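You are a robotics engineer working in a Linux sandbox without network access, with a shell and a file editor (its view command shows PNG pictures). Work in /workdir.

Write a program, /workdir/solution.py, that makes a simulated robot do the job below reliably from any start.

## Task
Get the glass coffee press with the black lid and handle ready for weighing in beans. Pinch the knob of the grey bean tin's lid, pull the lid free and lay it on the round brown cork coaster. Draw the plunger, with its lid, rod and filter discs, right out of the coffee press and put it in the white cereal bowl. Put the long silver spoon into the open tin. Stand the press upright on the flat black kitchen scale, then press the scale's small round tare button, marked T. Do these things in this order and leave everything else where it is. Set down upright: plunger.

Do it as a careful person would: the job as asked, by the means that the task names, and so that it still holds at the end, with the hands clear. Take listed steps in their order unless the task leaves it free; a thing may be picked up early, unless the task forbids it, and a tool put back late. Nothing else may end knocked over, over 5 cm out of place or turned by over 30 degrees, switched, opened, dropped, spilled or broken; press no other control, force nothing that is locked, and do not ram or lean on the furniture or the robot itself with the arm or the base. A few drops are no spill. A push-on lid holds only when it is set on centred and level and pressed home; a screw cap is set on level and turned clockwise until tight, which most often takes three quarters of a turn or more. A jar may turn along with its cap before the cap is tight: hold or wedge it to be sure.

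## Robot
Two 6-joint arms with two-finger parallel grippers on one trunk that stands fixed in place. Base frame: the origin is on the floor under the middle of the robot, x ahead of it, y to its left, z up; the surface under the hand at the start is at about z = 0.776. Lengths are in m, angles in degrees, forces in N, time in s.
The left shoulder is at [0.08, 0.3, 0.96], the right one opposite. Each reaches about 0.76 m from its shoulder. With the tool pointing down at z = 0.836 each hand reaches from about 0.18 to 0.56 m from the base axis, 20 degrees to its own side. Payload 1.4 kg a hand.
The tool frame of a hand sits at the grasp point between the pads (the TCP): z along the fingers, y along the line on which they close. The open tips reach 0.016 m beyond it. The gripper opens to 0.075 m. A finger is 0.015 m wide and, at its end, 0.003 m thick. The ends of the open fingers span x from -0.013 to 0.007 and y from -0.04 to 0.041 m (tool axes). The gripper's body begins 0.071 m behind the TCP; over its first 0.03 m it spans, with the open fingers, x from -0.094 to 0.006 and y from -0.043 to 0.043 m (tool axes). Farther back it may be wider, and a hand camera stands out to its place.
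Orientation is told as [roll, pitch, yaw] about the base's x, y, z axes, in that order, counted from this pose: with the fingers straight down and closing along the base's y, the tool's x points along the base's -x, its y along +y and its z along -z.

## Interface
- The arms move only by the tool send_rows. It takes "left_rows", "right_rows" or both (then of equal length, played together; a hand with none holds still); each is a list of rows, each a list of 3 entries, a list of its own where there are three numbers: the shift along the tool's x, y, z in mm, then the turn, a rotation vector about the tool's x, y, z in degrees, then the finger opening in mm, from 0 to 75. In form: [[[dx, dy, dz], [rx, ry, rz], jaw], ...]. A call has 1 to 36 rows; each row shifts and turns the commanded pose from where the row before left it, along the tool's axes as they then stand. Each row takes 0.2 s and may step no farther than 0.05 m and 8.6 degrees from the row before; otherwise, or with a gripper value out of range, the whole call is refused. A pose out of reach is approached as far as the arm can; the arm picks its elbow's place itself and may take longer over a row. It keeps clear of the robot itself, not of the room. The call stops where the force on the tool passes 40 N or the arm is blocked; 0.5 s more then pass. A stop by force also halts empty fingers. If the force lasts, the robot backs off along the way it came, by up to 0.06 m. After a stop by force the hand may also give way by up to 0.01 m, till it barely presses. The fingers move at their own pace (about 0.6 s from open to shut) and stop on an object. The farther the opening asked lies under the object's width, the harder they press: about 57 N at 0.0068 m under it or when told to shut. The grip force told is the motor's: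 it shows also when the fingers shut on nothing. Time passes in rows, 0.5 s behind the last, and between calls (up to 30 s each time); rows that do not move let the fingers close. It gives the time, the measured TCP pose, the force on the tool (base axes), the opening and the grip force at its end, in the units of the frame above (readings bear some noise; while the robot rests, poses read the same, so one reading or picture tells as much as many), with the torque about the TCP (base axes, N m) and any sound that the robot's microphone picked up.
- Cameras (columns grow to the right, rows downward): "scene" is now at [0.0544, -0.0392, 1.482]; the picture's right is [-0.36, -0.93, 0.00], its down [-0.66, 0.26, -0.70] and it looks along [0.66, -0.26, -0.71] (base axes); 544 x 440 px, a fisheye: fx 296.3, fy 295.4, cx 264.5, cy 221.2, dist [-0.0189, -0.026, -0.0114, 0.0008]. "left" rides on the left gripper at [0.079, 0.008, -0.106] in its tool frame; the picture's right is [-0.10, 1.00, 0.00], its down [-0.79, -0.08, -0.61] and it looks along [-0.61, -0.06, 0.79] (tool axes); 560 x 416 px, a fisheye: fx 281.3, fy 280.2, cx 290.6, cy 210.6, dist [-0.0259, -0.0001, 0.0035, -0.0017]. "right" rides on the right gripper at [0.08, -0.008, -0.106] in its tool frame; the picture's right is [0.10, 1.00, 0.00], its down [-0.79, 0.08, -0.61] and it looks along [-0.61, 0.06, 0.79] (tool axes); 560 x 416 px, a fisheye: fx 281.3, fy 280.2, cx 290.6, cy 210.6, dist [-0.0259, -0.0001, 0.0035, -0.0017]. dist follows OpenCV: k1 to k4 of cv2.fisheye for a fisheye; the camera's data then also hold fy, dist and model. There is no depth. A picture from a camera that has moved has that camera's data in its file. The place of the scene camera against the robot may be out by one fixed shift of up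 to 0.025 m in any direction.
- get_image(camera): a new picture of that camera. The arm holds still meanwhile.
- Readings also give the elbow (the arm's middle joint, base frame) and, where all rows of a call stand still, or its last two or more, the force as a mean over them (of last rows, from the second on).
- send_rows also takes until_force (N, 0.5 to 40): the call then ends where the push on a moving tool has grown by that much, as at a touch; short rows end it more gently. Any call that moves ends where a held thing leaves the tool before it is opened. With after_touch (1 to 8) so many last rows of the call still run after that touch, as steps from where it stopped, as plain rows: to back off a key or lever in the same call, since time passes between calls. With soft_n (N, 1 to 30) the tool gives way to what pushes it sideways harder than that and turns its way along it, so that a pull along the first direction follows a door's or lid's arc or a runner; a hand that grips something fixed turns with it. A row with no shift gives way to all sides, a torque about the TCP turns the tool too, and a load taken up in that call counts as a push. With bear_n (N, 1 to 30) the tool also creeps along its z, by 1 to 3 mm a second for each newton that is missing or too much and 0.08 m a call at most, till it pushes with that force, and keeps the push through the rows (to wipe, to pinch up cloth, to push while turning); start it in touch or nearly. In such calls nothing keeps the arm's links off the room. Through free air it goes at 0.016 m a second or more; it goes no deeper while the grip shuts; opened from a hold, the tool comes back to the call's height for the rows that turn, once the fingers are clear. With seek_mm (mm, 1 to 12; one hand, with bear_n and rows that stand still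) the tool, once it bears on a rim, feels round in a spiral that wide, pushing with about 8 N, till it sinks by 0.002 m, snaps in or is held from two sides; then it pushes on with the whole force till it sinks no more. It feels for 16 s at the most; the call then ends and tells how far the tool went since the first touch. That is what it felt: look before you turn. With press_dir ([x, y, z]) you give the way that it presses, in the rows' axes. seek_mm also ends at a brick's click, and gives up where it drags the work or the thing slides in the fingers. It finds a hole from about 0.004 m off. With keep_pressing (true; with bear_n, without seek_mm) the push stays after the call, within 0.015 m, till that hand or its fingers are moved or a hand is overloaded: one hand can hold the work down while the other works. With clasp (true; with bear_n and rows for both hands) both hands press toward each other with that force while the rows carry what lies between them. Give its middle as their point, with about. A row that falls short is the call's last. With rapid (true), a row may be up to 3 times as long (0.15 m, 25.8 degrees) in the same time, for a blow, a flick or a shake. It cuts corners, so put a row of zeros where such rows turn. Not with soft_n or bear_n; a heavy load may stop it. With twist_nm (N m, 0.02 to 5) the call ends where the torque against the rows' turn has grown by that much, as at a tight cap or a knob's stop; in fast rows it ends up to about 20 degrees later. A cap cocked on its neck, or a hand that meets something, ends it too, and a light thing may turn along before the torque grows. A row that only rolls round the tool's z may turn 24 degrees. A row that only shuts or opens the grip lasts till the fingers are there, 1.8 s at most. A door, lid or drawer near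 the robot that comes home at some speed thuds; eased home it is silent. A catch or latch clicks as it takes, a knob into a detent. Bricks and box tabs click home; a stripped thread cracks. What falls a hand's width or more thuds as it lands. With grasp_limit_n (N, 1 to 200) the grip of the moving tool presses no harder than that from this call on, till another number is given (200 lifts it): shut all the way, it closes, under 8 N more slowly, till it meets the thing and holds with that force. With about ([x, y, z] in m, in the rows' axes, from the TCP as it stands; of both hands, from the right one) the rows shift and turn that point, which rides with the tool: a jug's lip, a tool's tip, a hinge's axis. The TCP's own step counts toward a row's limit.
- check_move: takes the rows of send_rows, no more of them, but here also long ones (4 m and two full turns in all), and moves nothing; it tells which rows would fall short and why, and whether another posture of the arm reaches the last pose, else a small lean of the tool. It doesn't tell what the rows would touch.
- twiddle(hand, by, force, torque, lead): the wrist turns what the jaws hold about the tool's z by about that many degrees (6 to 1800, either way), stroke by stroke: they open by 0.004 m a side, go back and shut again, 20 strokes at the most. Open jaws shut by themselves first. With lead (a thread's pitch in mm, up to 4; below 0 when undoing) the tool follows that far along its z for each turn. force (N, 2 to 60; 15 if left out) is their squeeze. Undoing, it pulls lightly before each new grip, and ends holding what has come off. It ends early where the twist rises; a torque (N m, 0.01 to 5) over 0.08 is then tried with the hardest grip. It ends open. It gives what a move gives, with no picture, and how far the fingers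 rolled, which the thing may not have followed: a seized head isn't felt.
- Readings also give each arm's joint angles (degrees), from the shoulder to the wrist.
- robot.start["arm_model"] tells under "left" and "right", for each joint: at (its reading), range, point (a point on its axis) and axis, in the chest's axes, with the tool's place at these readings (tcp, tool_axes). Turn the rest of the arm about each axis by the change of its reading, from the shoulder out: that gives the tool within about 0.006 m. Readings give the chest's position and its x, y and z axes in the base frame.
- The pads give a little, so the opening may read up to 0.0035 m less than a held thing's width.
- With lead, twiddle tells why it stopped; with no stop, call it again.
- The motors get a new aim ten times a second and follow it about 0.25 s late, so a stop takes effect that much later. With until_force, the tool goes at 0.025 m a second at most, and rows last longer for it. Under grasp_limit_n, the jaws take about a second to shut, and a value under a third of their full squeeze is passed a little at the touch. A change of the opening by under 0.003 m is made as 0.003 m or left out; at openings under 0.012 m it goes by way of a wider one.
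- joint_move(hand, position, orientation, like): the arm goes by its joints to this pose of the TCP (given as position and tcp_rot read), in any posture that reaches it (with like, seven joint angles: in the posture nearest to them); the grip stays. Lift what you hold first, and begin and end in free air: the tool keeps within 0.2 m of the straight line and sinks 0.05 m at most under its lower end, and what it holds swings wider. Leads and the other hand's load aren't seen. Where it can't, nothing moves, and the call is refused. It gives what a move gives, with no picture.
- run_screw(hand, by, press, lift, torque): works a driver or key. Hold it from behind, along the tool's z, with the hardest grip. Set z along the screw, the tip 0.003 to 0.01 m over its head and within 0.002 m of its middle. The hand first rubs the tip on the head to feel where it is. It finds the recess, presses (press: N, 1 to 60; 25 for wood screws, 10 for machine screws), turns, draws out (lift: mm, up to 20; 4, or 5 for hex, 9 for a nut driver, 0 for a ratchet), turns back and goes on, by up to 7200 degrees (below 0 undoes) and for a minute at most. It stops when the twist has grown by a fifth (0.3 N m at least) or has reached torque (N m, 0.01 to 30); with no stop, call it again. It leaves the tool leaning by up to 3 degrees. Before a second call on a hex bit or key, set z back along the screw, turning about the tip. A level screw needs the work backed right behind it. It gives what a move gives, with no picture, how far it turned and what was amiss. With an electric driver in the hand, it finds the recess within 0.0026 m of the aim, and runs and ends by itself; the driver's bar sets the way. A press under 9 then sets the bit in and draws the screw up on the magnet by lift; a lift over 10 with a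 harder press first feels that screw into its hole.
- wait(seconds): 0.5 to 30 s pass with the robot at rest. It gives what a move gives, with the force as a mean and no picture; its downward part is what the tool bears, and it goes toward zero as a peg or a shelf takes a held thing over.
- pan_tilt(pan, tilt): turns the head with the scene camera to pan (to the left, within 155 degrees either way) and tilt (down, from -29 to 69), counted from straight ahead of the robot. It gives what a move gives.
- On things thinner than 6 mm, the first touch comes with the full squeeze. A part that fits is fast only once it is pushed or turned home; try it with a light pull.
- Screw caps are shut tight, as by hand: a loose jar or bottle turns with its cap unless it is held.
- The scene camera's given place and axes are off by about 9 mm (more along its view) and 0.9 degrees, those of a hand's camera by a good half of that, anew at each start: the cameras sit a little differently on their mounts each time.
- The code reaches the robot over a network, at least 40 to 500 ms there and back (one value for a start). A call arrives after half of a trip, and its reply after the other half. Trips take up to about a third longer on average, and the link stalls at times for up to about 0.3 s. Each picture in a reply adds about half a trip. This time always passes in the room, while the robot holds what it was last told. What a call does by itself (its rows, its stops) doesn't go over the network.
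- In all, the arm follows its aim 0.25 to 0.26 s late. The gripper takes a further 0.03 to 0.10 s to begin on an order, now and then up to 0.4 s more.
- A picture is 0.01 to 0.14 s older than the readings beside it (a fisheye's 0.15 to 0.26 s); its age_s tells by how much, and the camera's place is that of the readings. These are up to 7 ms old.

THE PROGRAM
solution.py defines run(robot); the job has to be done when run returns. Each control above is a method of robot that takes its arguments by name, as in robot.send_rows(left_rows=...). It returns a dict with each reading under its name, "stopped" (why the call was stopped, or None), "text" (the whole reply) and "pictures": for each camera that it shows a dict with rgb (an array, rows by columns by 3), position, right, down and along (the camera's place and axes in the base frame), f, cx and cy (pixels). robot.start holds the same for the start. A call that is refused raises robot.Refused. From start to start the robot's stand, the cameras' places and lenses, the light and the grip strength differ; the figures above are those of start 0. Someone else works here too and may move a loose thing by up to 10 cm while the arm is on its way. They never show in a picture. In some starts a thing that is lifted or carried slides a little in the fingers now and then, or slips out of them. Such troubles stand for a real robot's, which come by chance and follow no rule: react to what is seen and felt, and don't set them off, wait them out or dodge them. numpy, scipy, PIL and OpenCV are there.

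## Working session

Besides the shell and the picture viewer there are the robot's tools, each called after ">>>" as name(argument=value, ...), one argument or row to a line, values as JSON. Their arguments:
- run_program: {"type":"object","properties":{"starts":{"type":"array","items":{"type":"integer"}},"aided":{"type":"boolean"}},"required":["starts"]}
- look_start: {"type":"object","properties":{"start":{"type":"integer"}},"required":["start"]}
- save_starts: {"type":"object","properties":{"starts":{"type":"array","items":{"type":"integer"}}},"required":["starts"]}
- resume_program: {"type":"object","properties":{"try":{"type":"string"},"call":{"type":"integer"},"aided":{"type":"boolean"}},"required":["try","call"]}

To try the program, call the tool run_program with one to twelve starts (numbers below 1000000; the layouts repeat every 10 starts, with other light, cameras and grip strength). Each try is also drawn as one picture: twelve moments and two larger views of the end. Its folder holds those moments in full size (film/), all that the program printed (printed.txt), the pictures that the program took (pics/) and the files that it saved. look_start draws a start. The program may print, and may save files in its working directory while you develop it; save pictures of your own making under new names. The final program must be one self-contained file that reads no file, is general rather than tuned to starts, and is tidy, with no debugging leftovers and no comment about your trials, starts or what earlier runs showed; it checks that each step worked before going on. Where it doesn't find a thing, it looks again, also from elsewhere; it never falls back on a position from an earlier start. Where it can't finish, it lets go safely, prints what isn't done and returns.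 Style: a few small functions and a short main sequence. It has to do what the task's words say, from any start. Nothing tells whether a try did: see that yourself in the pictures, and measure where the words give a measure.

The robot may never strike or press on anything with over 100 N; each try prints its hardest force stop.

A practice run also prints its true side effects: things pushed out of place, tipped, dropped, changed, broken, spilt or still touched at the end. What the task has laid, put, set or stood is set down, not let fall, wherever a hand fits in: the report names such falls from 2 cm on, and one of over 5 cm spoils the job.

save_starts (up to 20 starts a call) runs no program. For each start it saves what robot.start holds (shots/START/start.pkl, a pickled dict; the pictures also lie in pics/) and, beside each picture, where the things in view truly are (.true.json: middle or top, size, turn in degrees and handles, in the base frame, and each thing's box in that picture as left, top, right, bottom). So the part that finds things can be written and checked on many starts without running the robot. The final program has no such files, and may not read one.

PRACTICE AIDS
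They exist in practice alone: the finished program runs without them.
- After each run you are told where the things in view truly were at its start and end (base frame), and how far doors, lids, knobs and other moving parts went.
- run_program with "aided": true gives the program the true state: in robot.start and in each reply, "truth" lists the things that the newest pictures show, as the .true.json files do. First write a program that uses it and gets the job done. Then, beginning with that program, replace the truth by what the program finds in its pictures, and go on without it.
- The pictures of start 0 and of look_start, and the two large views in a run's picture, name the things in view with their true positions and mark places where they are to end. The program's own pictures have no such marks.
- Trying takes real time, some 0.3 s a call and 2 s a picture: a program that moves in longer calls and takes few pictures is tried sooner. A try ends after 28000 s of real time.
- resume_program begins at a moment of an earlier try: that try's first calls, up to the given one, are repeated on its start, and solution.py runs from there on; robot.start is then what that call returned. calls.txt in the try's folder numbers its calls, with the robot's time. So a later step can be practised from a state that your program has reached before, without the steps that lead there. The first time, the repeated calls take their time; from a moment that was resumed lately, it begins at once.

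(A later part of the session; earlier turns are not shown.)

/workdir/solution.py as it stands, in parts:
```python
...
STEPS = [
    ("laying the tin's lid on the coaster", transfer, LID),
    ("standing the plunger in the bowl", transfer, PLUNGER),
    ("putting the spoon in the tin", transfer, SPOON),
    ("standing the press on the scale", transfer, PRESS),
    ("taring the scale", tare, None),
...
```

```bash
cd /workdir && wc -l runs/060_start409/out.txt; head -70 runs/060_start409/out.txt | cut -c1-230; grep -E "TROUBLE|DONE|Not done" runs/060_start409/out.txt | uniq -c
```

```text
771 runs/060_start409/out.txt
    . move 1 l 148.2 err [7 7 3] 1.5 lag [ 0.2  0.1  0.  -0.2  0.1  0.3] Fz -3.1 w 0.0751 q [-49  -3  52  88  91   0]
    . move 2 r 150.3 err [ 8 -9  4] 2.3 lag [-0.1 -0.3  0.9 -0.7 -0.1  0.1] Fz 3.1 w 0.0751 q [-50  -3  52  87  90   0]
  look 0 scene  
    search [(0.32, [0.55, -0.44]), (0.15, [0.81, -0.67]), (0.15, [0.17, 0.05])]
  locate press True counter press:0.79/165(4,-14,-5 y1) plunger:0.13/44w0.17(-13,173,2 t0/12) 
    search [(0.76, [0.78, -0.39]), (0.35, [0.6, -0.38]), (0.35, [0.77, -0.36])]
  locate scale True counter scale:0.81/114 
    search [(0.56, [0.45, -0.07]), (0.28, [0.4, -0.09]), (0.28, [0.57, -0.22])]
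  locate tin False None tin:0.10/31w0.15 lid:0.68/134 
    search [(0.41, [0.5, -0.09]), (0.25, [0.63, -1.01]), (0.24, [0.65, -0.25])]
  locate coaster False None coaster:0.42/95w0.44 
    search [(0.47, [0.56, -0.63]), (0.33, [0.65, 0.54]), (0.27, [0.66, 0.74])]
  locate bowl True counter bowl:0.81/69(7,-25,-5) 
  look 1 scene plunger:0.21/39w0.25(-13,172,1 t0/12) press:0.79/161(4,-15,-6 y1) scale:0.81/108 bowl:0.58/27(7,-26,-7) MISSING
    search [(0.57, [0.45, -0.08]), (0.32, [0.57, -0.22]), (0.29, [0.39, -0.11])]
  locate tin False None tin:0.09/34w0.14 lid:0.68/133 
    search [(0.44, [0.49, -0.09]), (0.25, [0.65, -0.24]), (0.1, [0.56, -0.06])]
  locate coaster False None coaster:0.29/95w0.31 
  locate plunger True bowl plunger:0.60/100(6,-17,-4 t4/12) 
  look 2 scene plunger:0.60/101(5,-17,-1 t4/12) press:0.78/204(4,-15,-4 y1) scale:0.82/109 bowl:0.76/55(6,-25,-5) 
    search [(0.55, [0.45, -0.08]), (0.28, [0.39, -0.11]), (0.26, [0.46, -1.06])]
  locate tin False None tin:0.11/36w0.16 lid:0.66/133 
    search [(0.44, [0.49, -0.09]), (0.24, [0.66, -0.24]), (0.23, [0.63, -1.0])]
  locate coaster False None coaster:0.45/95 
  look 3 scene plunger:0.52/102(4,-17,0 t4/12) press:0.77/206(4,-15,-4 y1) scale:0.81/114 bowl:0.83/53(5,-25,-4) 
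    search [(0.56, [0.45, -0.08]), (0.28, [0.39, -0.1]), (0.27, [0.57, -0.22])]
  locate tin False None tin:0.08/35w0.13 lid:0.64/134 
    search [(0.42, [0.5, -0.09]), (0.26, [0.65, -0.24]), (0.21, [0.63, -1.0])]
  locate coaster False None coaster:0.31/95w0.32 
  look 4 scene plunger:0.54/102(4,-17,0 t5/12) press:0.78/206(4,-15,-3 y1) scale:0.81/114 bowl:0.76/31(5,-25,-4) 
    search [(0.55, [0.45, -0.08]), (0.28, [0.39, -0.1]), (0.27, [0.21, 0.05])]
  locate tin False None tin:0.10/34w0.15 lid:0.63/134 
    search [(0.42, [0.5, -0.09]), (0.27, [0.65, -0.24]), (0.14, [0.62, -1.0])]
  locate coaster False None coaster:0.33/95w0.34 
  look 5 scene plunger:0.55/102(3,-17,0 t5/12) press:0.78/206(4,-15,-3 y1) scale:0.82/114 bowl:0.86/53(5,-25,-3) 
    search [(0.56, [0.45, -0.08]), (0.28, [0.39, -0.1]), (0.26, [0.57, -0.22])]
  locate tin False None tin:0.09/35w0.14 lid:0.64/134 
    search [(0.42, [0.5, -0.09]), (0.27, [0.65, -0.24]), (0.24, [0.63, -1.0])]
  locate coaster False None coaster:0.30/95w0.32 
  look 6 scene plunger:0.54/101(3,-16,-3 t5/12) press:0.81/204(4,-15,-6 y1) scale:0.79/108 bowl:0.80/57(5,-24,-7) 
    search [(0.56, [0.44, -0.08]), (0.25, [0.57, -0.22]), (0.25, [0.38, -0.11])]
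  locate tin False None tin:0.13/34w0.17 lid:0.66/134 
    search [(0.45, [0.49, -0.09]), (0.25, [0.66, -0.23]), (0.12, [0.09, -1.01])]
  locate coaster False None coaster:0.52/95 
  look 7 scene press:0.84/79(5,-15,-7 y1) scale:0.82/107 
    search [(0.55, [0.44, -0.09]), (0.25, [0.38, -0.11]), (0.21, [0.56, -0.23])]
  locate tin False None tin:0.12/37w0.16 lid:0.68/134 
    search [(0.44, [0.5, -0.09]), (0.25, [0.66, -0.23]), (0.12, [0.67, -0.22])]
  locate coaster False None coaster:0.28/95w0.29 
  look 8 scene plunger:0.54/102(4,-16,-3 t5/12) press:0.81/205(5,-15,-7 y1) scale:0.83/107 bowl:0.78/56(5,-24,-8) 
    search [(0.55, [0.44, -0.09]), (0.25, [0.38, -0.11]), (0.24, [0.54, -0.87])]
  locate tin False None tin:0.13/37w0.17 lid:0.67/134 
    search [(0.45, [0.49, -0.09]), (0.29, [0.64, -0.99]), (0.25, [0.66, -0.23])]
  locate coaster False None coaster:0.50/95 
  look 9 scene press:0.79/212(5,-16,-9 y1) scale:0.77/115 bowl:0.80/37(5,-24,-9) 
    search [(0.54, [0.45, -0.07]), (0.28, [0.39, -0.09]), (0.27, [0.21, 0.09])]
  locate tin False None tin:0.42/44w0.45 lid:0.20/135w0.07 
    search [(0.4, [0.5, -0.09]), (0.28, [0.65, -0.25]), (0.11, [0.56, -0.07])]
  locate coaster False None coaster:0.36/95w0.37 
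  look 10 scene press:0.80/213(5,-16,-9 y1) scale:0.78/117 bowl:0.81/35(5,-24,-10) 
    search [(0.55, [0.45, -0.07]), (0.29, [0.21, 0.09]), (0.28, [0.39, -0.09])]
  locate tin False None tin:0.26/51w0.29 lid:0.29/134w0.07 
    search [(0.39, [0.5, -0.09]), (0.27, [0.65, -0.25]), (0.1, [0.56, -0.07])]
  locate coaster False None coaster:0.35/95w0.36 
  look 11 scene press:0.80/213(5,-16,-9 y1) scale:0.79/117 bowl:0.80/39(5,-24,-10) 
    search [(0.56, [0.45, -0.07]), (0.28, [0.21, 0.09]), (0.27, [0.39, -0.09])]
  locate tin False None tin:0.26/51w0.28 lid:0.29/134w0.07 
    search [(0.39, [0.5, -0.09]), (0.27, [0.65, -0.25]), (0.1, [0.56, -0.07])]
  locate coaster False None coaster:0.35/95w0.36 
  look 12 scene plunger:0.50/48(-1,-16,-13 t6/12) press:0.82/179(5,-15,-10 y1) scale:0.47/49w0.33 bowl:0.81/44(5,-23,-11) 
     10 TROUBLE can't find the tin or the coaster or the lid
      1 Not done (can't find the tin or the coaster or the lid): laying the tin's lid on the coaster; standing the plunger in the bowl; putting the spoon in the tin; standing the press on the scale; taring the scale
```

```bash
cd /workdir && cat > dev/force_lean.py <<'E'

_sp=stand_plumb; _N=[0]
def stand_plumb(rig,hand):
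    global DEPTH_OFFSET
    _N[0]+=1
    DEPTH_OFFSET=-0.008 if _N[0]==1 else 0.004
    _sp(rig,hand)
del STEPS[2:]
E
cat src/p*.py dev/debug.py dev/force_lean.py > solution.py
```

```text
(no output)
```

>>> run_program(
  starts=[409,5,2],
  aided=true,
)

```text
start 409: the program ran to its end; ended at 141 s after 73 calls; force stops 0; side effects: none; picture: runs/061_start409/film.png
truly, at the start (base frame, m): bean tin middle [0.569, -0.204, 0.828], turned -97.0 degrees; plunger middle [0.543, -0.422, 0.906], turned -97.0 degrees; cereal bowl middle [0.551, -0.605, 0.817], turned -97.0 degrees; spoon middle [0.664, -0.084, 0.792], turned -97.0 degrees; coffee press middle [0.54, -0.449, 0.869], turned -97.0 degrees; kitchen scale pan top [0.788, -0.381, 0.801], turned -97.0 degrees; lid middle [0.569, -0.204, 0.881], turned -97.0 degrees; coaster middle [0.499, -0.075, 0.786], turned -97.0 degrees; clear plastic bag middle [0.731, 0.31, 0.784], its own corners [[0.602, 0.469, 0.785], [0.603, 0.145, 0.784], [0.861, 0.145, 0.786], [0.86, 0.47, 0.785]], 100% lying open; kitchen scale middle [0.77, -0.379, 0.792], turned -97.0 degrees; saucer middle [0.695, 0.582, 0.793], turned -17.0 degrees
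truly, at the end (base frame, m): bean tin middle [0.569, -0.204, 0.828], turned -97.0 degrees; plunger middle [0.554, -0.606, 0.899], turned -120.0 degrees; cereal bowl middle [0.551, -0.605, 0.817], turned -97.0 degrees; spoon middle [0.664, -0.084, 0.792], turned -97.0 degrees; coffee press middle [0.54, -0.449, 0.869], turned -97.0 degrees; kitchen scale pan top [0.788, -0.381, 0.801], turned -97.0 degrees
truly, parts that move: kitchen scale tare button slides from 0 (shut) to 2 (open) mm: -0 at the start, -0 to -0 on the way, -0 at the end; kettle switch turns from 0 (shut) to 14 (open) degrees: 0 at the start, 0 to 0 on the way, 0 at the end; kettle lid turns from 0 (shut) to 82 (open) degrees: -0 at the start, -0 to -0 on the way, -0 at the end; top cutlery unit drawer slides from 0 (shut) to 437 (open) mm: 0 at the start, 0 to 0 on the way, 0 at the end

start 5: the program ran to its end; ended at 128 s after 77 calls; force stops 0; side effects: none; picture: runs/061_start5/film.png
truly, at the start (base frame, m): bean tin middle [0.591, -0.162, 0.827], turned -91.0 degrees; plunger middle [0.586, -0.382, 0.905], turned -91.0 degrees; cereal bowl middle [0.612, -0.563, 0.816], turned -91.0 degrees; spoon middle [0.674, -0.034, 0.791], turned -91.0 degrees; coffee press middle [0.585, -0.409, 0.869], turned -91.0 degrees; kitchen scale pan top [0.825, -0.317, 0.8], turned -91.0 degrees; lid middle [0.591, -0.162, 0.88], turned -91.0 degrees; coaster middle [0.508, -0.04, 0.785], turned -91.0 degrees; clear plastic bag middle [0.702, 0.365, 0.783], its own corners [[0.558, 0.511, 0.784], [0.591, 0.188, 0.783], [0.847, 0.214, 0.785], [0.815, 0.537, 0.784]], 100% lying open; kitchen scale middle [0.807, -0.317, 0.791], turned -91.0 degrees; saucer middle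 [0.64, 0.632, 0.793], turned -11.0 degrees
truly, at the end (base frame, m): bean tin middle [0.59, -0.163, 0.827], turned -91.0 degrees; plunger middle [0.615, -0.564, 0.898], turned -110.0 degrees; cereal bowl middle [0.612, -0.563, 0.816], turned -91.0 degrees; spoon middle [0.674, -0.034, 0.791], turned -91.0 degrees; coffee press middle [0.585, -0.409, 0.869], turned -91.0 degrees; kitchen scale pan top [0.825, -0.317, 0.8], turned -91.0 degrees
truly, parts that move: kitchen scale tare button slides from 0 (shut) to 2 (open) mm: -0 at the start, -0 to -0 on the way, -0 at the end; kettle switch turns from 0 (shut) to 14 (open) degrees: 0 at the start, 0 to 0 on the way, 0 at the end; kettle lid turns from 0 (shut) to 82 (open) degrees: -0 at the start, -0 to -0 on the way, -0 at the end; top cutlery unit drawer slides from 0 (shut) to 437 (open) mm: 0 at the start, 0 to 0 on the way, 0 at the end

start 2: the program ran to its end; ended at 143 s after 76 calls; force stops 0; side effects: none; picture: runs/061_start2/film.png
truly, at the start (base frame, m): bean tin middle [0.474, 0.108, 0.815], turned -94.0 degrees; plunger middle [0.457, -0.111, 0.894], turned -94.0 degrees; cereal bowl middle [0.474, -0.293, 0.804], turned -94.0 degrees; spoon middle [0.564, 0.232, 0.779], turned -94.0 degrees; coffee press middle [0.455, -0.138, 0.857], turned -94.0 degrees; kitchen scale pan top [0.7, -0.059, 0.788], turned -94.0 degrees; kitchen scale tare button middle [0.592, -0.106, 0.789], slid to -0.0 (shut 0.0, open 0.002); coaster middle [0.399, 0.234, 0.773], turned -94.0 degrees; lid middle [0.474, 0.108, 0.868], turned -94.0 degrees; mug middle [0.455, -0.542, 0.818], turned -154.0 degrees; top cutlery unit drawer middle [0.532, -0.441, 0.651], slid to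 0.0 (shut 0.0, open 0.437); kettle middle [0.666, -0.471, 0.884], turned -114.0 degrees; kettle lid middle [0.678, -0.445, 0.985], turned to -0.0 degrees (shut 0.0, open 82.0); kettle base middle [0.679, -0.442, 0.782], turned -114.0 degrees; kitchen scale middle [0.682, -0.058, 0.779], turned -94.0 degrees; clear plastic bag middle [0.614, 0.629, 0.771], its own corners [[0.478, 0.782, 0.772], [0.493, 0.458, 0.772], [0.75, 0.47, 0.773], [0.735, 0.794, 0.772]], 100% lying open
truly, at the end (base frame, m): bean tin middle [0.474, 0.108, 0.815], turned -94.0 degrees; plunger middle [0.477, -0.292, 0.887], turned -119.0 degrees; cereal bowl middle [0.474, -0.293, 0.804], turned -94.0 degrees; spoon middle [0.564, 0.232, 0.779], turned -94.0 degrees; coffee press middle [0.455, -0.138, 0.857], turned -94.0 degrees; kitchen scale pan top [0.7, -0.059, 0.788], turned -94.0 degrees; kitchen scale tare button middle [0.592, -0.106, 0.789], slid to -0.0 (shut 0.0, open 0.002); mug middle [0.455, -0.542, 0.818], turned -154.0 degrees; mug middle [0.381, -0.725, 0.818], turned -94.0 degrees; microwave door middle [0.467, -0.823, 0.911], turned to 0.0 degrees (shut 0.0, open 100.0); kettle switch middle [0.568, -0.453, 0.808], turned to 0.0 degrees (shut 0.0, open 14.0); lid middle [0.401, 0.235, 0.798], turned -74.0 degrees
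truly, parts that move: kitchen scale tare button slides from 0 (shut) to 2 (open) mm: -0 at the start, -0 to -0 on the way, -0 at the end; top cutlery unit drawer slides from 0 (shut) to 437 (open) mm: 0 at the start, 0 to 0 on the way, 0 at the end; kettle lid turns from 0 (shut) to 82 (open) degrees: -0 at the start, -0 to -0 on the way, -0 at the end; second cutlery unit drawer slides from 0 (shut) to 437 (open) mm: 0 at the start, 0 to 0 on the way, 0 at the end; microwave door turns from 0 (shut) to 100 (open) degrees: 0 at the start, 0 to 0 on the way, 0 at the end; kettle switch turns from 0 (shut) to 14 (open) degrees: 0 at the start, 0 to 0 on the way, 0 at the end
```

```bash
cd /workdir && for s in 409 5 2; do grep -E "look.*plunger" runs/061_start$s/out.txt | tail -4 | grep -oE "look [0-9]+ [a-z]+|plunger:[^)]*\)" | paste - - ; done; sed -i 's/-0.008 if/-0.018 if/' dev/force_lean.py; cat src/p*.py dev/debug.py dev/force_lean.py > solution.py
```

```text
look 13 scene	plunger:0.97/36(6,-7,-1)
look 14 right	plunger:0.55/111(4,-8,-3 t3/3)
look 15 right	plunger:0.57/126(6,-10,-3 t1/4)
look 16 scene	plunger:0.62/99(7,-10,-4 t1/4)
look 13 scene	plunger:0.98/39(2,3,2)
look 14 right	plunger:0.74/114(4,4,-1 t3/2)
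look 15 right	plunger:0.76/128(5,0,-1 t2/3)
look 16 scene	plunger:0.75/101(6,1,0 t2/3)
look 14 right	plunger:0.74/106(0,-4,0 t2/2)
look 15 right	plunger:0.74/106(1,-4,-1 t2/3)
look 16 right	plunger:0.84/121(1,-4,0 t2/3)
look 17 scene	plunger:0.82/94(2,-4,0 t2/3)
```

>>> run_program(
  starts=[409,5,2],
  aided=true,
)

```text
start 409: the program ran to its end; ended at 298 s after 164 calls; force stops 0; side effects: none; picture: runs/062_start409/film.png
truly, at the start (base frame, m): bean tin middle [0.569, -0.204, 0.828], turned -97.0 degrees; plunger middle [0.543, -0.422, 0.906], turned -97.0 degrees; cereal bowl middle [0.551, -0.605, 0.817], turned -97.0 degrees; spoon middle [0.664, -0.084, 0.792], turned -97.0 degrees; coffee press middle [0.54, -0.449, 0.869], turned -97.0 degrees; kitchen scale pan top [0.788, -0.381, 0.801], turned -97.0 degrees; lid middle [0.569, -0.204, 0.881], turned -97.0 degrees; coaster middle [0.499, -0.075, 0.786], turned -97.0 degrees; clear plastic bag middle [0.731, 0.31, 0.784], its own corners [[0.602, 0.469, 0.785], [0.603, 0.145, 0.784], [0.861, 0.145, 0.786], [0.86, 0.47, 0.785]], 100% lying open; kitchen scale middle [0.77, -0.379, 0.792], turned -97.0 degrees; saucer middle [0.695, 0.582, 0.793], turned -17.0 degrees
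truly, at the end (base frame, m): bean tin middle [0.569, -0.204, 0.828], turned -97.0 degrees; plunger middle [0.571, -0.73, 0.828], turned -65.0 degrees; cereal bowl middle [0.55, -0.604, 0.817], turned -97.0 degrees; spoon middle [0.664, -0.084, 0.792], turned -97.0 degrees; coffee press middle [0.54, -0.449, 0.869], turned -97.0 degrees; kitchen scale pan top [0.788, -0.381, 0.801], turned -97.0 degrees
truly, parts that move: kitchen scale tare button slides from 0 (shut) to 2 (open) mm: -0 at the start, -0 to -0 on the way, -0 at the end; kettle switch turns from 0 (shut) to 14 (open) degrees: 0 at the start, 0 to 0 on the way, 0 at the end; kettle lid turns from 0 (shut) to 82 (open) degrees: -0 at the start, -0 to -0 on the way, -0 at the end; top cutlery unit drawer slides from 0 (shut) to 437 (open) mm: 0 at the start, 0 to 0 on the way, 0 at the end

start 5: the program ran to its end; ended at 204 s after 118 calls; force stops 0; side effects: none; picture: runs/062_start5/film.png
truly, at the start (base frame, m): bean tin middle [0.591, -0.162, 0.827], turned -91.0 degrees; plunger middle [0.586, -0.382, 0.905], turned -91.0 degrees; cereal bowl middle [0.612, -0.563, 0.816], turned -91.0 degrees; spoon middle [0.674, -0.034, 0.791], turned -91.0 degrees; coffee press middle [0.585, -0.409, 0.869], turned -91.0 degrees; kitchen scale pan top [0.825, -0.317, 0.8], turned -91.0 degrees; lid middle [0.591, -0.162, 0.88], turned -91.0 degrees; coaster middle [0.508, -0.04, 0.785], turned -91.0 degrees; clear plastic bag middle [0.702, 0.365, 0.783], its own corners [[0.558, 0.511, 0.784], [0.591, 0.188, 0.783], [0.847, 0.214, 0.785], [0.815, 0.537, 0.784]], 100% lying open; kitchen scale middle [0.807, -0.317, 0.791], turned -91.0 degrees; saucer middle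 [0.64, 0.632, 0.793], turned -11.0 degrees
truly, at the end (base frame, m): bean tin middle [0.59, -0.163, 0.827], turned -91.0 degrees; plunger middle [0.611, -0.563, 0.899], turned -112.0 degrees; cereal bowl middle [0.611, -0.563, 0.816], turned -91.0 degrees; spoon middle [0.674, -0.034, 0.791], turned -91.0 degrees; coffee press middle [0.585, -0.409, 0.869], turned -91.0 degrees; kitchen scale pan top [0.825, -0.317, 0.8], turned -91.0 degrees
truly, parts that move: kitchen scale tare button slides from 0 (shut) to 2 (open) mm: -0 at the start, -0 to -0 on the way, -0 at the end; kettle switch turns from 0 (shut) to 14 (open) degrees: 0 at the start, 0 to 0 on the way, 0 at the end; kettle lid turns from 0 (shut) to 82 (open) degrees: -0 at the start, -0 to -0 on the way, -0 at the end; top cutlery unit drawer slides from 0 (shut) to 437 (open) mm: 0 at the start, 0 to 0 on the way, 0 at the end

start 2: the program ran to its end; ended at 208 s after 112 calls; force stops 0; side effects: none; picture: runs/062_start2/film.png
truly, at the start (base frame, m): bean tin middle [0.474, 0.108, 0.815], turned -94.0 degrees; plunger middle [0.457, -0.111, 0.894], turned -94.0 degrees; cereal bowl middle [0.474, -0.293, 0.804], turned -94.0 degrees; spoon middle [0.564, 0.232, 0.779], turned -94.0 degrees; coffee press middle [0.455, -0.138, 0.857], turned -94.0 degrees; kitchen scale pan top [0.7, -0.059, 0.788], turned -94.0 degrees; kitchen scale tare button middle [0.592, -0.106, 0.789], slid to -0.0 (shut 0.0, open 0.002); coaster middle [0.399, 0.234, 0.773], turned -94.0 degrees; lid middle [0.474, 0.108, 0.868], turned -94.0 degrees; mug middle [0.455, -0.542, 0.818], turned -154.0 degrees; top cutlery unit drawer middle [0.532, -0.441, 0.651], slid to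 0.0 (shut 0.0, open 0.437); kettle middle [0.666, -0.471, 0.884], turned -114.0 degrees; kettle lid middle [0.678, -0.445, 0.985], turned to -0.0 degrees (shut 0.0, open 82.0); kettle base middle [0.679, -0.442, 0.782], turned -114.0 degrees; kitchen scale middle [0.682, -0.058, 0.779], turned -94.0 degrees; clear plastic bag middle [0.614, 0.629, 0.771], its own corners [[0.478, 0.782, 0.772], [0.493, 0.458, 0.772], [0.75, 0.47, 0.773], [0.735, 0.794, 0.772]], 100% lying open
truly, at the end (base frame, m): bean tin middle [0.475, 0.11, 0.815], turned -93.0 degrees; plunger middle [0.474, -0.292, 0.887], turned -119.0 degrees; cereal bowl middle [0.474, -0.293, 0.804], turned -94.0 degrees; spoon middle [0.564, 0.232, 0.779], turned -94.0 degrees; coffee press middle [0.455, -0.138, 0.857], turned -94.0 degrees; kitchen scale pan top [0.7, -0.059, 0.788], turned -94.0 degrees; kitchen scale tare button middle [0.592, -0.106, 0.789], slid to -0.0 (shut 0.0, open 0.002); mug middle [0.455, -0.542, 0.818], turned -154.0 degrees; mug middle [0.381, -0.725, 0.818], turned -94.0 degrees; microwave door middle [0.467, -0.823, 0.911], turned to 0.0 degrees (shut 0.0, open 100.0); kettle switch middle [0.568, -0.453, 0.808], turned to 0.0 degrees (shut 0.0, open 14.0); lid middle [0.402, 0.236, 0.798], turned -73.0 degrees
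truly, parts that move: kitchen scale tare button slides from 0 (shut) to 2 (open) mm: -0 at the start, -0 to -0 on the way, -0 at the end; top cutlery unit drawer slides from 0 (shut) to 437 (open) mm: 0 at the start, 0 to 0 on the way, 0 at the end; kettle lid turns from 0 (shut) to 82 (open) degrees: -0 at the start, -0 to -0 on the way, -0 at the end; second cutlery unit drawer slides from 0 (shut) to 437 (open) mm: 0 at the start, 0 to 0 on the way, 0 at the end; microwave door turns from 0 (shut) to 100 (open) degrees: 0 at the start, 0 to 0 on the way, 0 at the end; kettle switch turns from 0 (shut) to 14 (open) degrees: 0 at the start, 0 to 0 on the way, 0 at the end
```

```bash
cd /workdir && for s in 409 5 2; do echo == $s; sed -n '/GRIP plunger/,$p' runs/062_start$s/out.txt | grep -E "look|TROUBLE|DONE|not yet|GRIP|locate" | sed -E 's/ (lid|press|scale|tin|coaster):[^ (]*(\([^)]*\))?//g' | cut -c1-150; done
```

```text
== 409
GRIP plunger right z [ 0.    0.82 -0.57] turn 0.0 cpu 14
  look 9 right right:0.52/104 plunger:0.84/72(7,-5,-4) bowl:0.60/36(8,-12,-5) 
  look 10 right right:0.90/104 plunger:0.81/85(5,-4,-3) bowl:0.70/24(7,-11,-4) 
  look 11 right plunger:0.84/110(6,-3,-2) 
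  look 12 right plunger:0.67/112(7,-8,-2 t1/3) 
  look 13 scene plunger:0.97/34(7,-8,-1 t1/3) bowl:0.69/70(7,-11,-4) 
  look 14 right plunger:0.60/113(6,-10,-3 t2/4) bowl:0.97/27(7,-11,-4) 
  look 15 right plunger:0.49/112(5,-9,-3 t4/5) bowl:0.97/29(7,-11,-4) 
  look 16 right right:0.79/104 plunger:0.17/124w0.18(-13,114,67 t0/87) bowl:0.95/21(8,-12,-4) MISSING
  look 17 scene plunger:0.41/103w0.42(-13,114,67 t0/87) bowl:0.81/48(8,-12,-4) MISSING
  locate plunger False bowl  
  look 18 scene plunger:0.42/105w0.43(-13,115,67 t0/87) bowl:0.68/18(8,-11,-4) MISSING
  locate plunger False bowl  
  look 19 scene plunger:0.41/105w0.42(-13,115,67 t0/87) bowl:0.80/49(8,-11,-4) MISSING
  locate plunger False bowl  
  look 20 scene plunger:0.33/126w0.34(-13,114,66 t0/87) bowl:0.86/49(8,-12,-4) MISSING
  locate plunger False bowl  
  look 21 scene plunger:0.39/104w0.40(-13,114,66 t0/87) bowl:0.84/48(8,-12,-4) MISSING
  locate plunger False bowl  
  look 22 scene plunger:0.41/117w0.42(-13,114,66 t0/87) bowl:0.85/48(8,-12,-4) MISSING
  locate plunger False bowl  
  look 23 scene plunger:0.48/103(13,163,79 t18/87) bowl:0.82/50(8,-12,-4) 
  not yet plunger
GRIP plunger right z [ 0.    0.97 -0.26] turn 0.0 cpu 20
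  look 24 right right:0.84/104 plunger:0.16/127w0.17(13,163,79 t18/87) bowl:0.92/25(8,-12,-4) MISSING
TROUBLE the plunger isn't where it was
  look 25 scene plunger:0.45/105(24,176,84 t22/87) bowl:0.86/53(8,-12,-4) 
  not yet plunger
GRIP plunger right z [ 0.    0.97 -0.26] turn 0.0 cpu 21
  look 26 right right:0.86/104 plunger:0.12/129w0.14(23,176,84 t22/87) bowl:0.91/28(8,-12,-4) MISSING
TROUBLE the plunger isn't where it was
  look 27 scene plunger:0.51/104(23,181,88 t23/87) bowl:0.85/55(7,-12,-4) 
  not yet plunger
GRIP plunger right z [ 0.    0.91 -0.42] turn 0.0 cpu 22
  look 28 right right:0.82/104 plunger:0.12/124w0.14(23,181,88 t23/87) bowl:0.94/34(7,-12,-4) MISSING
TROUBLE the plunger isn't where it was
  look 29 scene plunger:0.51/104(21,184,92 t24/87) bowl:0.86/56(7,-12,-4) 
  not yet plunger
GRIP plunger right z [ 0.    0.91 -0.42] turn 0.0 cpu 23
  look 30 right right:0.83/104 plunger:0.11/124w0.12(21,184,92 t24/87) bowl:0.94/35(7,-12,-4) MISSING
TROUBLE the plunger isn't where it was
  look 31 scene plunger:0.50/104(19,187,96 t25/87) bowl:0.87/56(7,-12,-4) 
  not yet plunger
GRIP plunger right z [ 0.    0.91 -0.42] turn 0.0 cpu 24
  look 32 right right:0.83/104 plunger:0.10/126w0.11(19,187,96 t25/87) bowl:0.94/34(7,-12,-4) MISSING
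TROUBLE the plunger isn't where it was
  look 33 scene plunger:0.51/104(17,189,99 t26/87) bowl:0.87/56(7,-12,-4) 
  not yet plunger
GRIP plunger right z [ 0.    0.91 -0.42] turn 0.0 cpu 25
  look 34 right right:0.90/104 plunger:0.09/127w0.10(17,189,99 t26/87) bowl:0.95/34(6,-12,-4) MISSING
TROUBLE the plunger isn't where it was
  look 35 scene plunger:0.54/103(17,191,102 t27/87) bowl:0.87/55(6,-12,-4) 
  not yet plunger
GRIP plunger right z [ 0.23  0.88 -0.42] turn 0.0 cpu 26
  look 36 right right:0.78/104 plunger:0.16/125w0.18(16,191,102 t27/87) bowl:0.91/44(6,-12,-4) MISSING
TROUBLE the plunger isn't where it was
  look 37 scene plunger:0.55/103(14,193,104 t27/87) bowl:0.87/55(6,-12,-4) 
  not yet plunger
GRIP plunger right z [ 0.23  0.88 -0.42] turn 0.0 cpu 27
  look 38 right right:0.83/104 plunger:0.17/125w0.18(14,193,104 t27/87) bowl:0.93/42(6,-12,-4) MISSING
TROUBLE the plunger isn't where it was
  look 39 scene plunger:0.55/103(14,195,106 t28/87) bowl:0.87/55(6,-12,-4) 
  not yet plunger
GRIP plunger right z [ 0.23  0.88 -0.42] turn 0.0 cpu 27
  look 40 right right:0.85/104 plunger:0.16/125w0.17(13,195,106 t28/87) bowl:0.93/41(5,-12,-4) MISSING
TROUBLE the plunger isn't where it was
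== 5
GRIP plunger right z [ 0.    0.91 -0.42] turn 0.0 cpu 14
  look 9 right right:0.86/108 plunger:0.89/87(5,4,-1) bowl:0.71/33(5,0,-2) 
  look 10 right right:0.91/108 plunger:0.82/95(5,5,-1) 
  look 11 right plunger:0.86/113(1,6,-2) 
  look 12 right plunger:0.83/113(3,5,0) 
  look 13 scene plunger:0.98/37(2,4,2) bowl:0.66/66(6,1,-2) 
  look 14 right plunger:0.76/115(3,4,-1 t3/2) 
  look 15 right plunger:0.78/116(2,3,-1 t5/4) 
  look 16 right plunger:0.81/115(2,3,0 t6/5) 
  look 17 right right:0.87/108 plunger:0.56/129(1,2,3 t11/12) 
  look 18 scene plunger:0.63/109(2,4,1 t11/12) bowl:0.83/61(8,0,-2) 
  not yet plunger
GRIP plunger right z [0.   1.   0.09] turn 0.0 cpu 16
  look 19 right right:0.81/107 plunger:0.81/108(4,3,0 t11/12) 
  look 20 right right:0.90/108 plunger:0.89/99(3,3,0 t12/12) 
  look 21 right plunger:0.89/82(4,4,1 t12/12) 
  look 22 right plunger:0.89/81(4,3,2) 
  look 23 scene plunger:0.99/22(4,3,2) bowl:0.80/48(8,0,-1) 
  look 24 right plunger:0.90/79(3,4,-1 t2/2) 
  look 25 right plunger:0.88/78(3,3,-1) 
  look 26 right right:0.87/108 plunger:0.92/98(5,1,-2) 
  look 27 scene plunger:0.80/98(6,1,-2) bowl:0.86/48(7,0,-1) 
DONE plunger
== 2
GRIP plunger right z [-0.41  0.71 -0.57] turn 0.0 cpu 15
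  look 9 right right:0.93/107 plunger:0.87/78(4,-4,1) 
  look 10 right right:0.91/107 plunger:0.81/88(4,-5,0) 
  look 11 right plunger:0.83/111(4,-4,1) 
  look 12 right plunger:0.82/111(3,-4,1) 
  look 13 scene plunger:0.49/61(2,-1,-1) bowl:0.83/76(0,-5,2) 
  look 14 right plunger:0.73/106(0,-4,0 t2/2) bowl:0.88/38(0,-4,1) 
  look 15 right plunger:0.74/106(-2,-4,-1 t4/4) bowl:0.85/38(0,-4,1) 
  look 16 right right:0.90/107 plunger:0.79/123(-1,-5,0 t11/12) bowl:0.84/28(1,-4,1) 
  look 17 scene plunger:0.87/99(0,-5,-1 t11/12) bowl:0.88/55(1,-4,1) 
  not yet plunger
GRIP plunger right z [-0.45  0.78 -0.42] turn 0.0 cpu 19
  look 18 right right:0.87/108 plunger:0.85/125(1,-4,-1 t11/12) bowl:0.82/36(1,-4,1) 
  look 19 right right:0.90/107 plunger:0.77/123(1,-4,-1 t11/12) bowl:0.84/34(1,-4,1) 
  look 20 right plunger:0.87/114(-2,-4,0 t12/12) 
  look 21 right plunger:0.87/115(-3,-4,-1) 
  look 22 scene plunger:0.42/46w0.45(-3,-4,-1) bowl:0.75/77(1,-4,1) 
  look 23 right plunger:0.90/110(0,-3,-1 t2/2) bowl:0.81/21(0,-4,1) 
  look 24 right plunger:0.88/109(0,-3,-1) 
  look 25 right right:0.91/107 plunger:0.89/128(1,-3,-1) 
  look 26 scene plunger:0.81/95(0,-4,0) bowl:0.87/52(0,-4,1) 
DONE plunger
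```

```bash
cd /workdir && cat src/p*.py > solution.py && cp solution.py tmp/solution_v3.py && rm -rf tmp/src_v3 && cp -r src tmp/src_v3 && awk 'length>120' solution.py; grep -nE "truth|open\(|pickle|print\(" solution.py; python3 -m pyflakes solution.py 2>&1 | head; python3 -c "import solution"; wc -l solution.py
```

```text
1421:            print(f"Not done ({reason}):", "; ".join(words for words, _, _ in STEPS[done:]))
python3.13: No module named pyflakes
1423 solution.py
```

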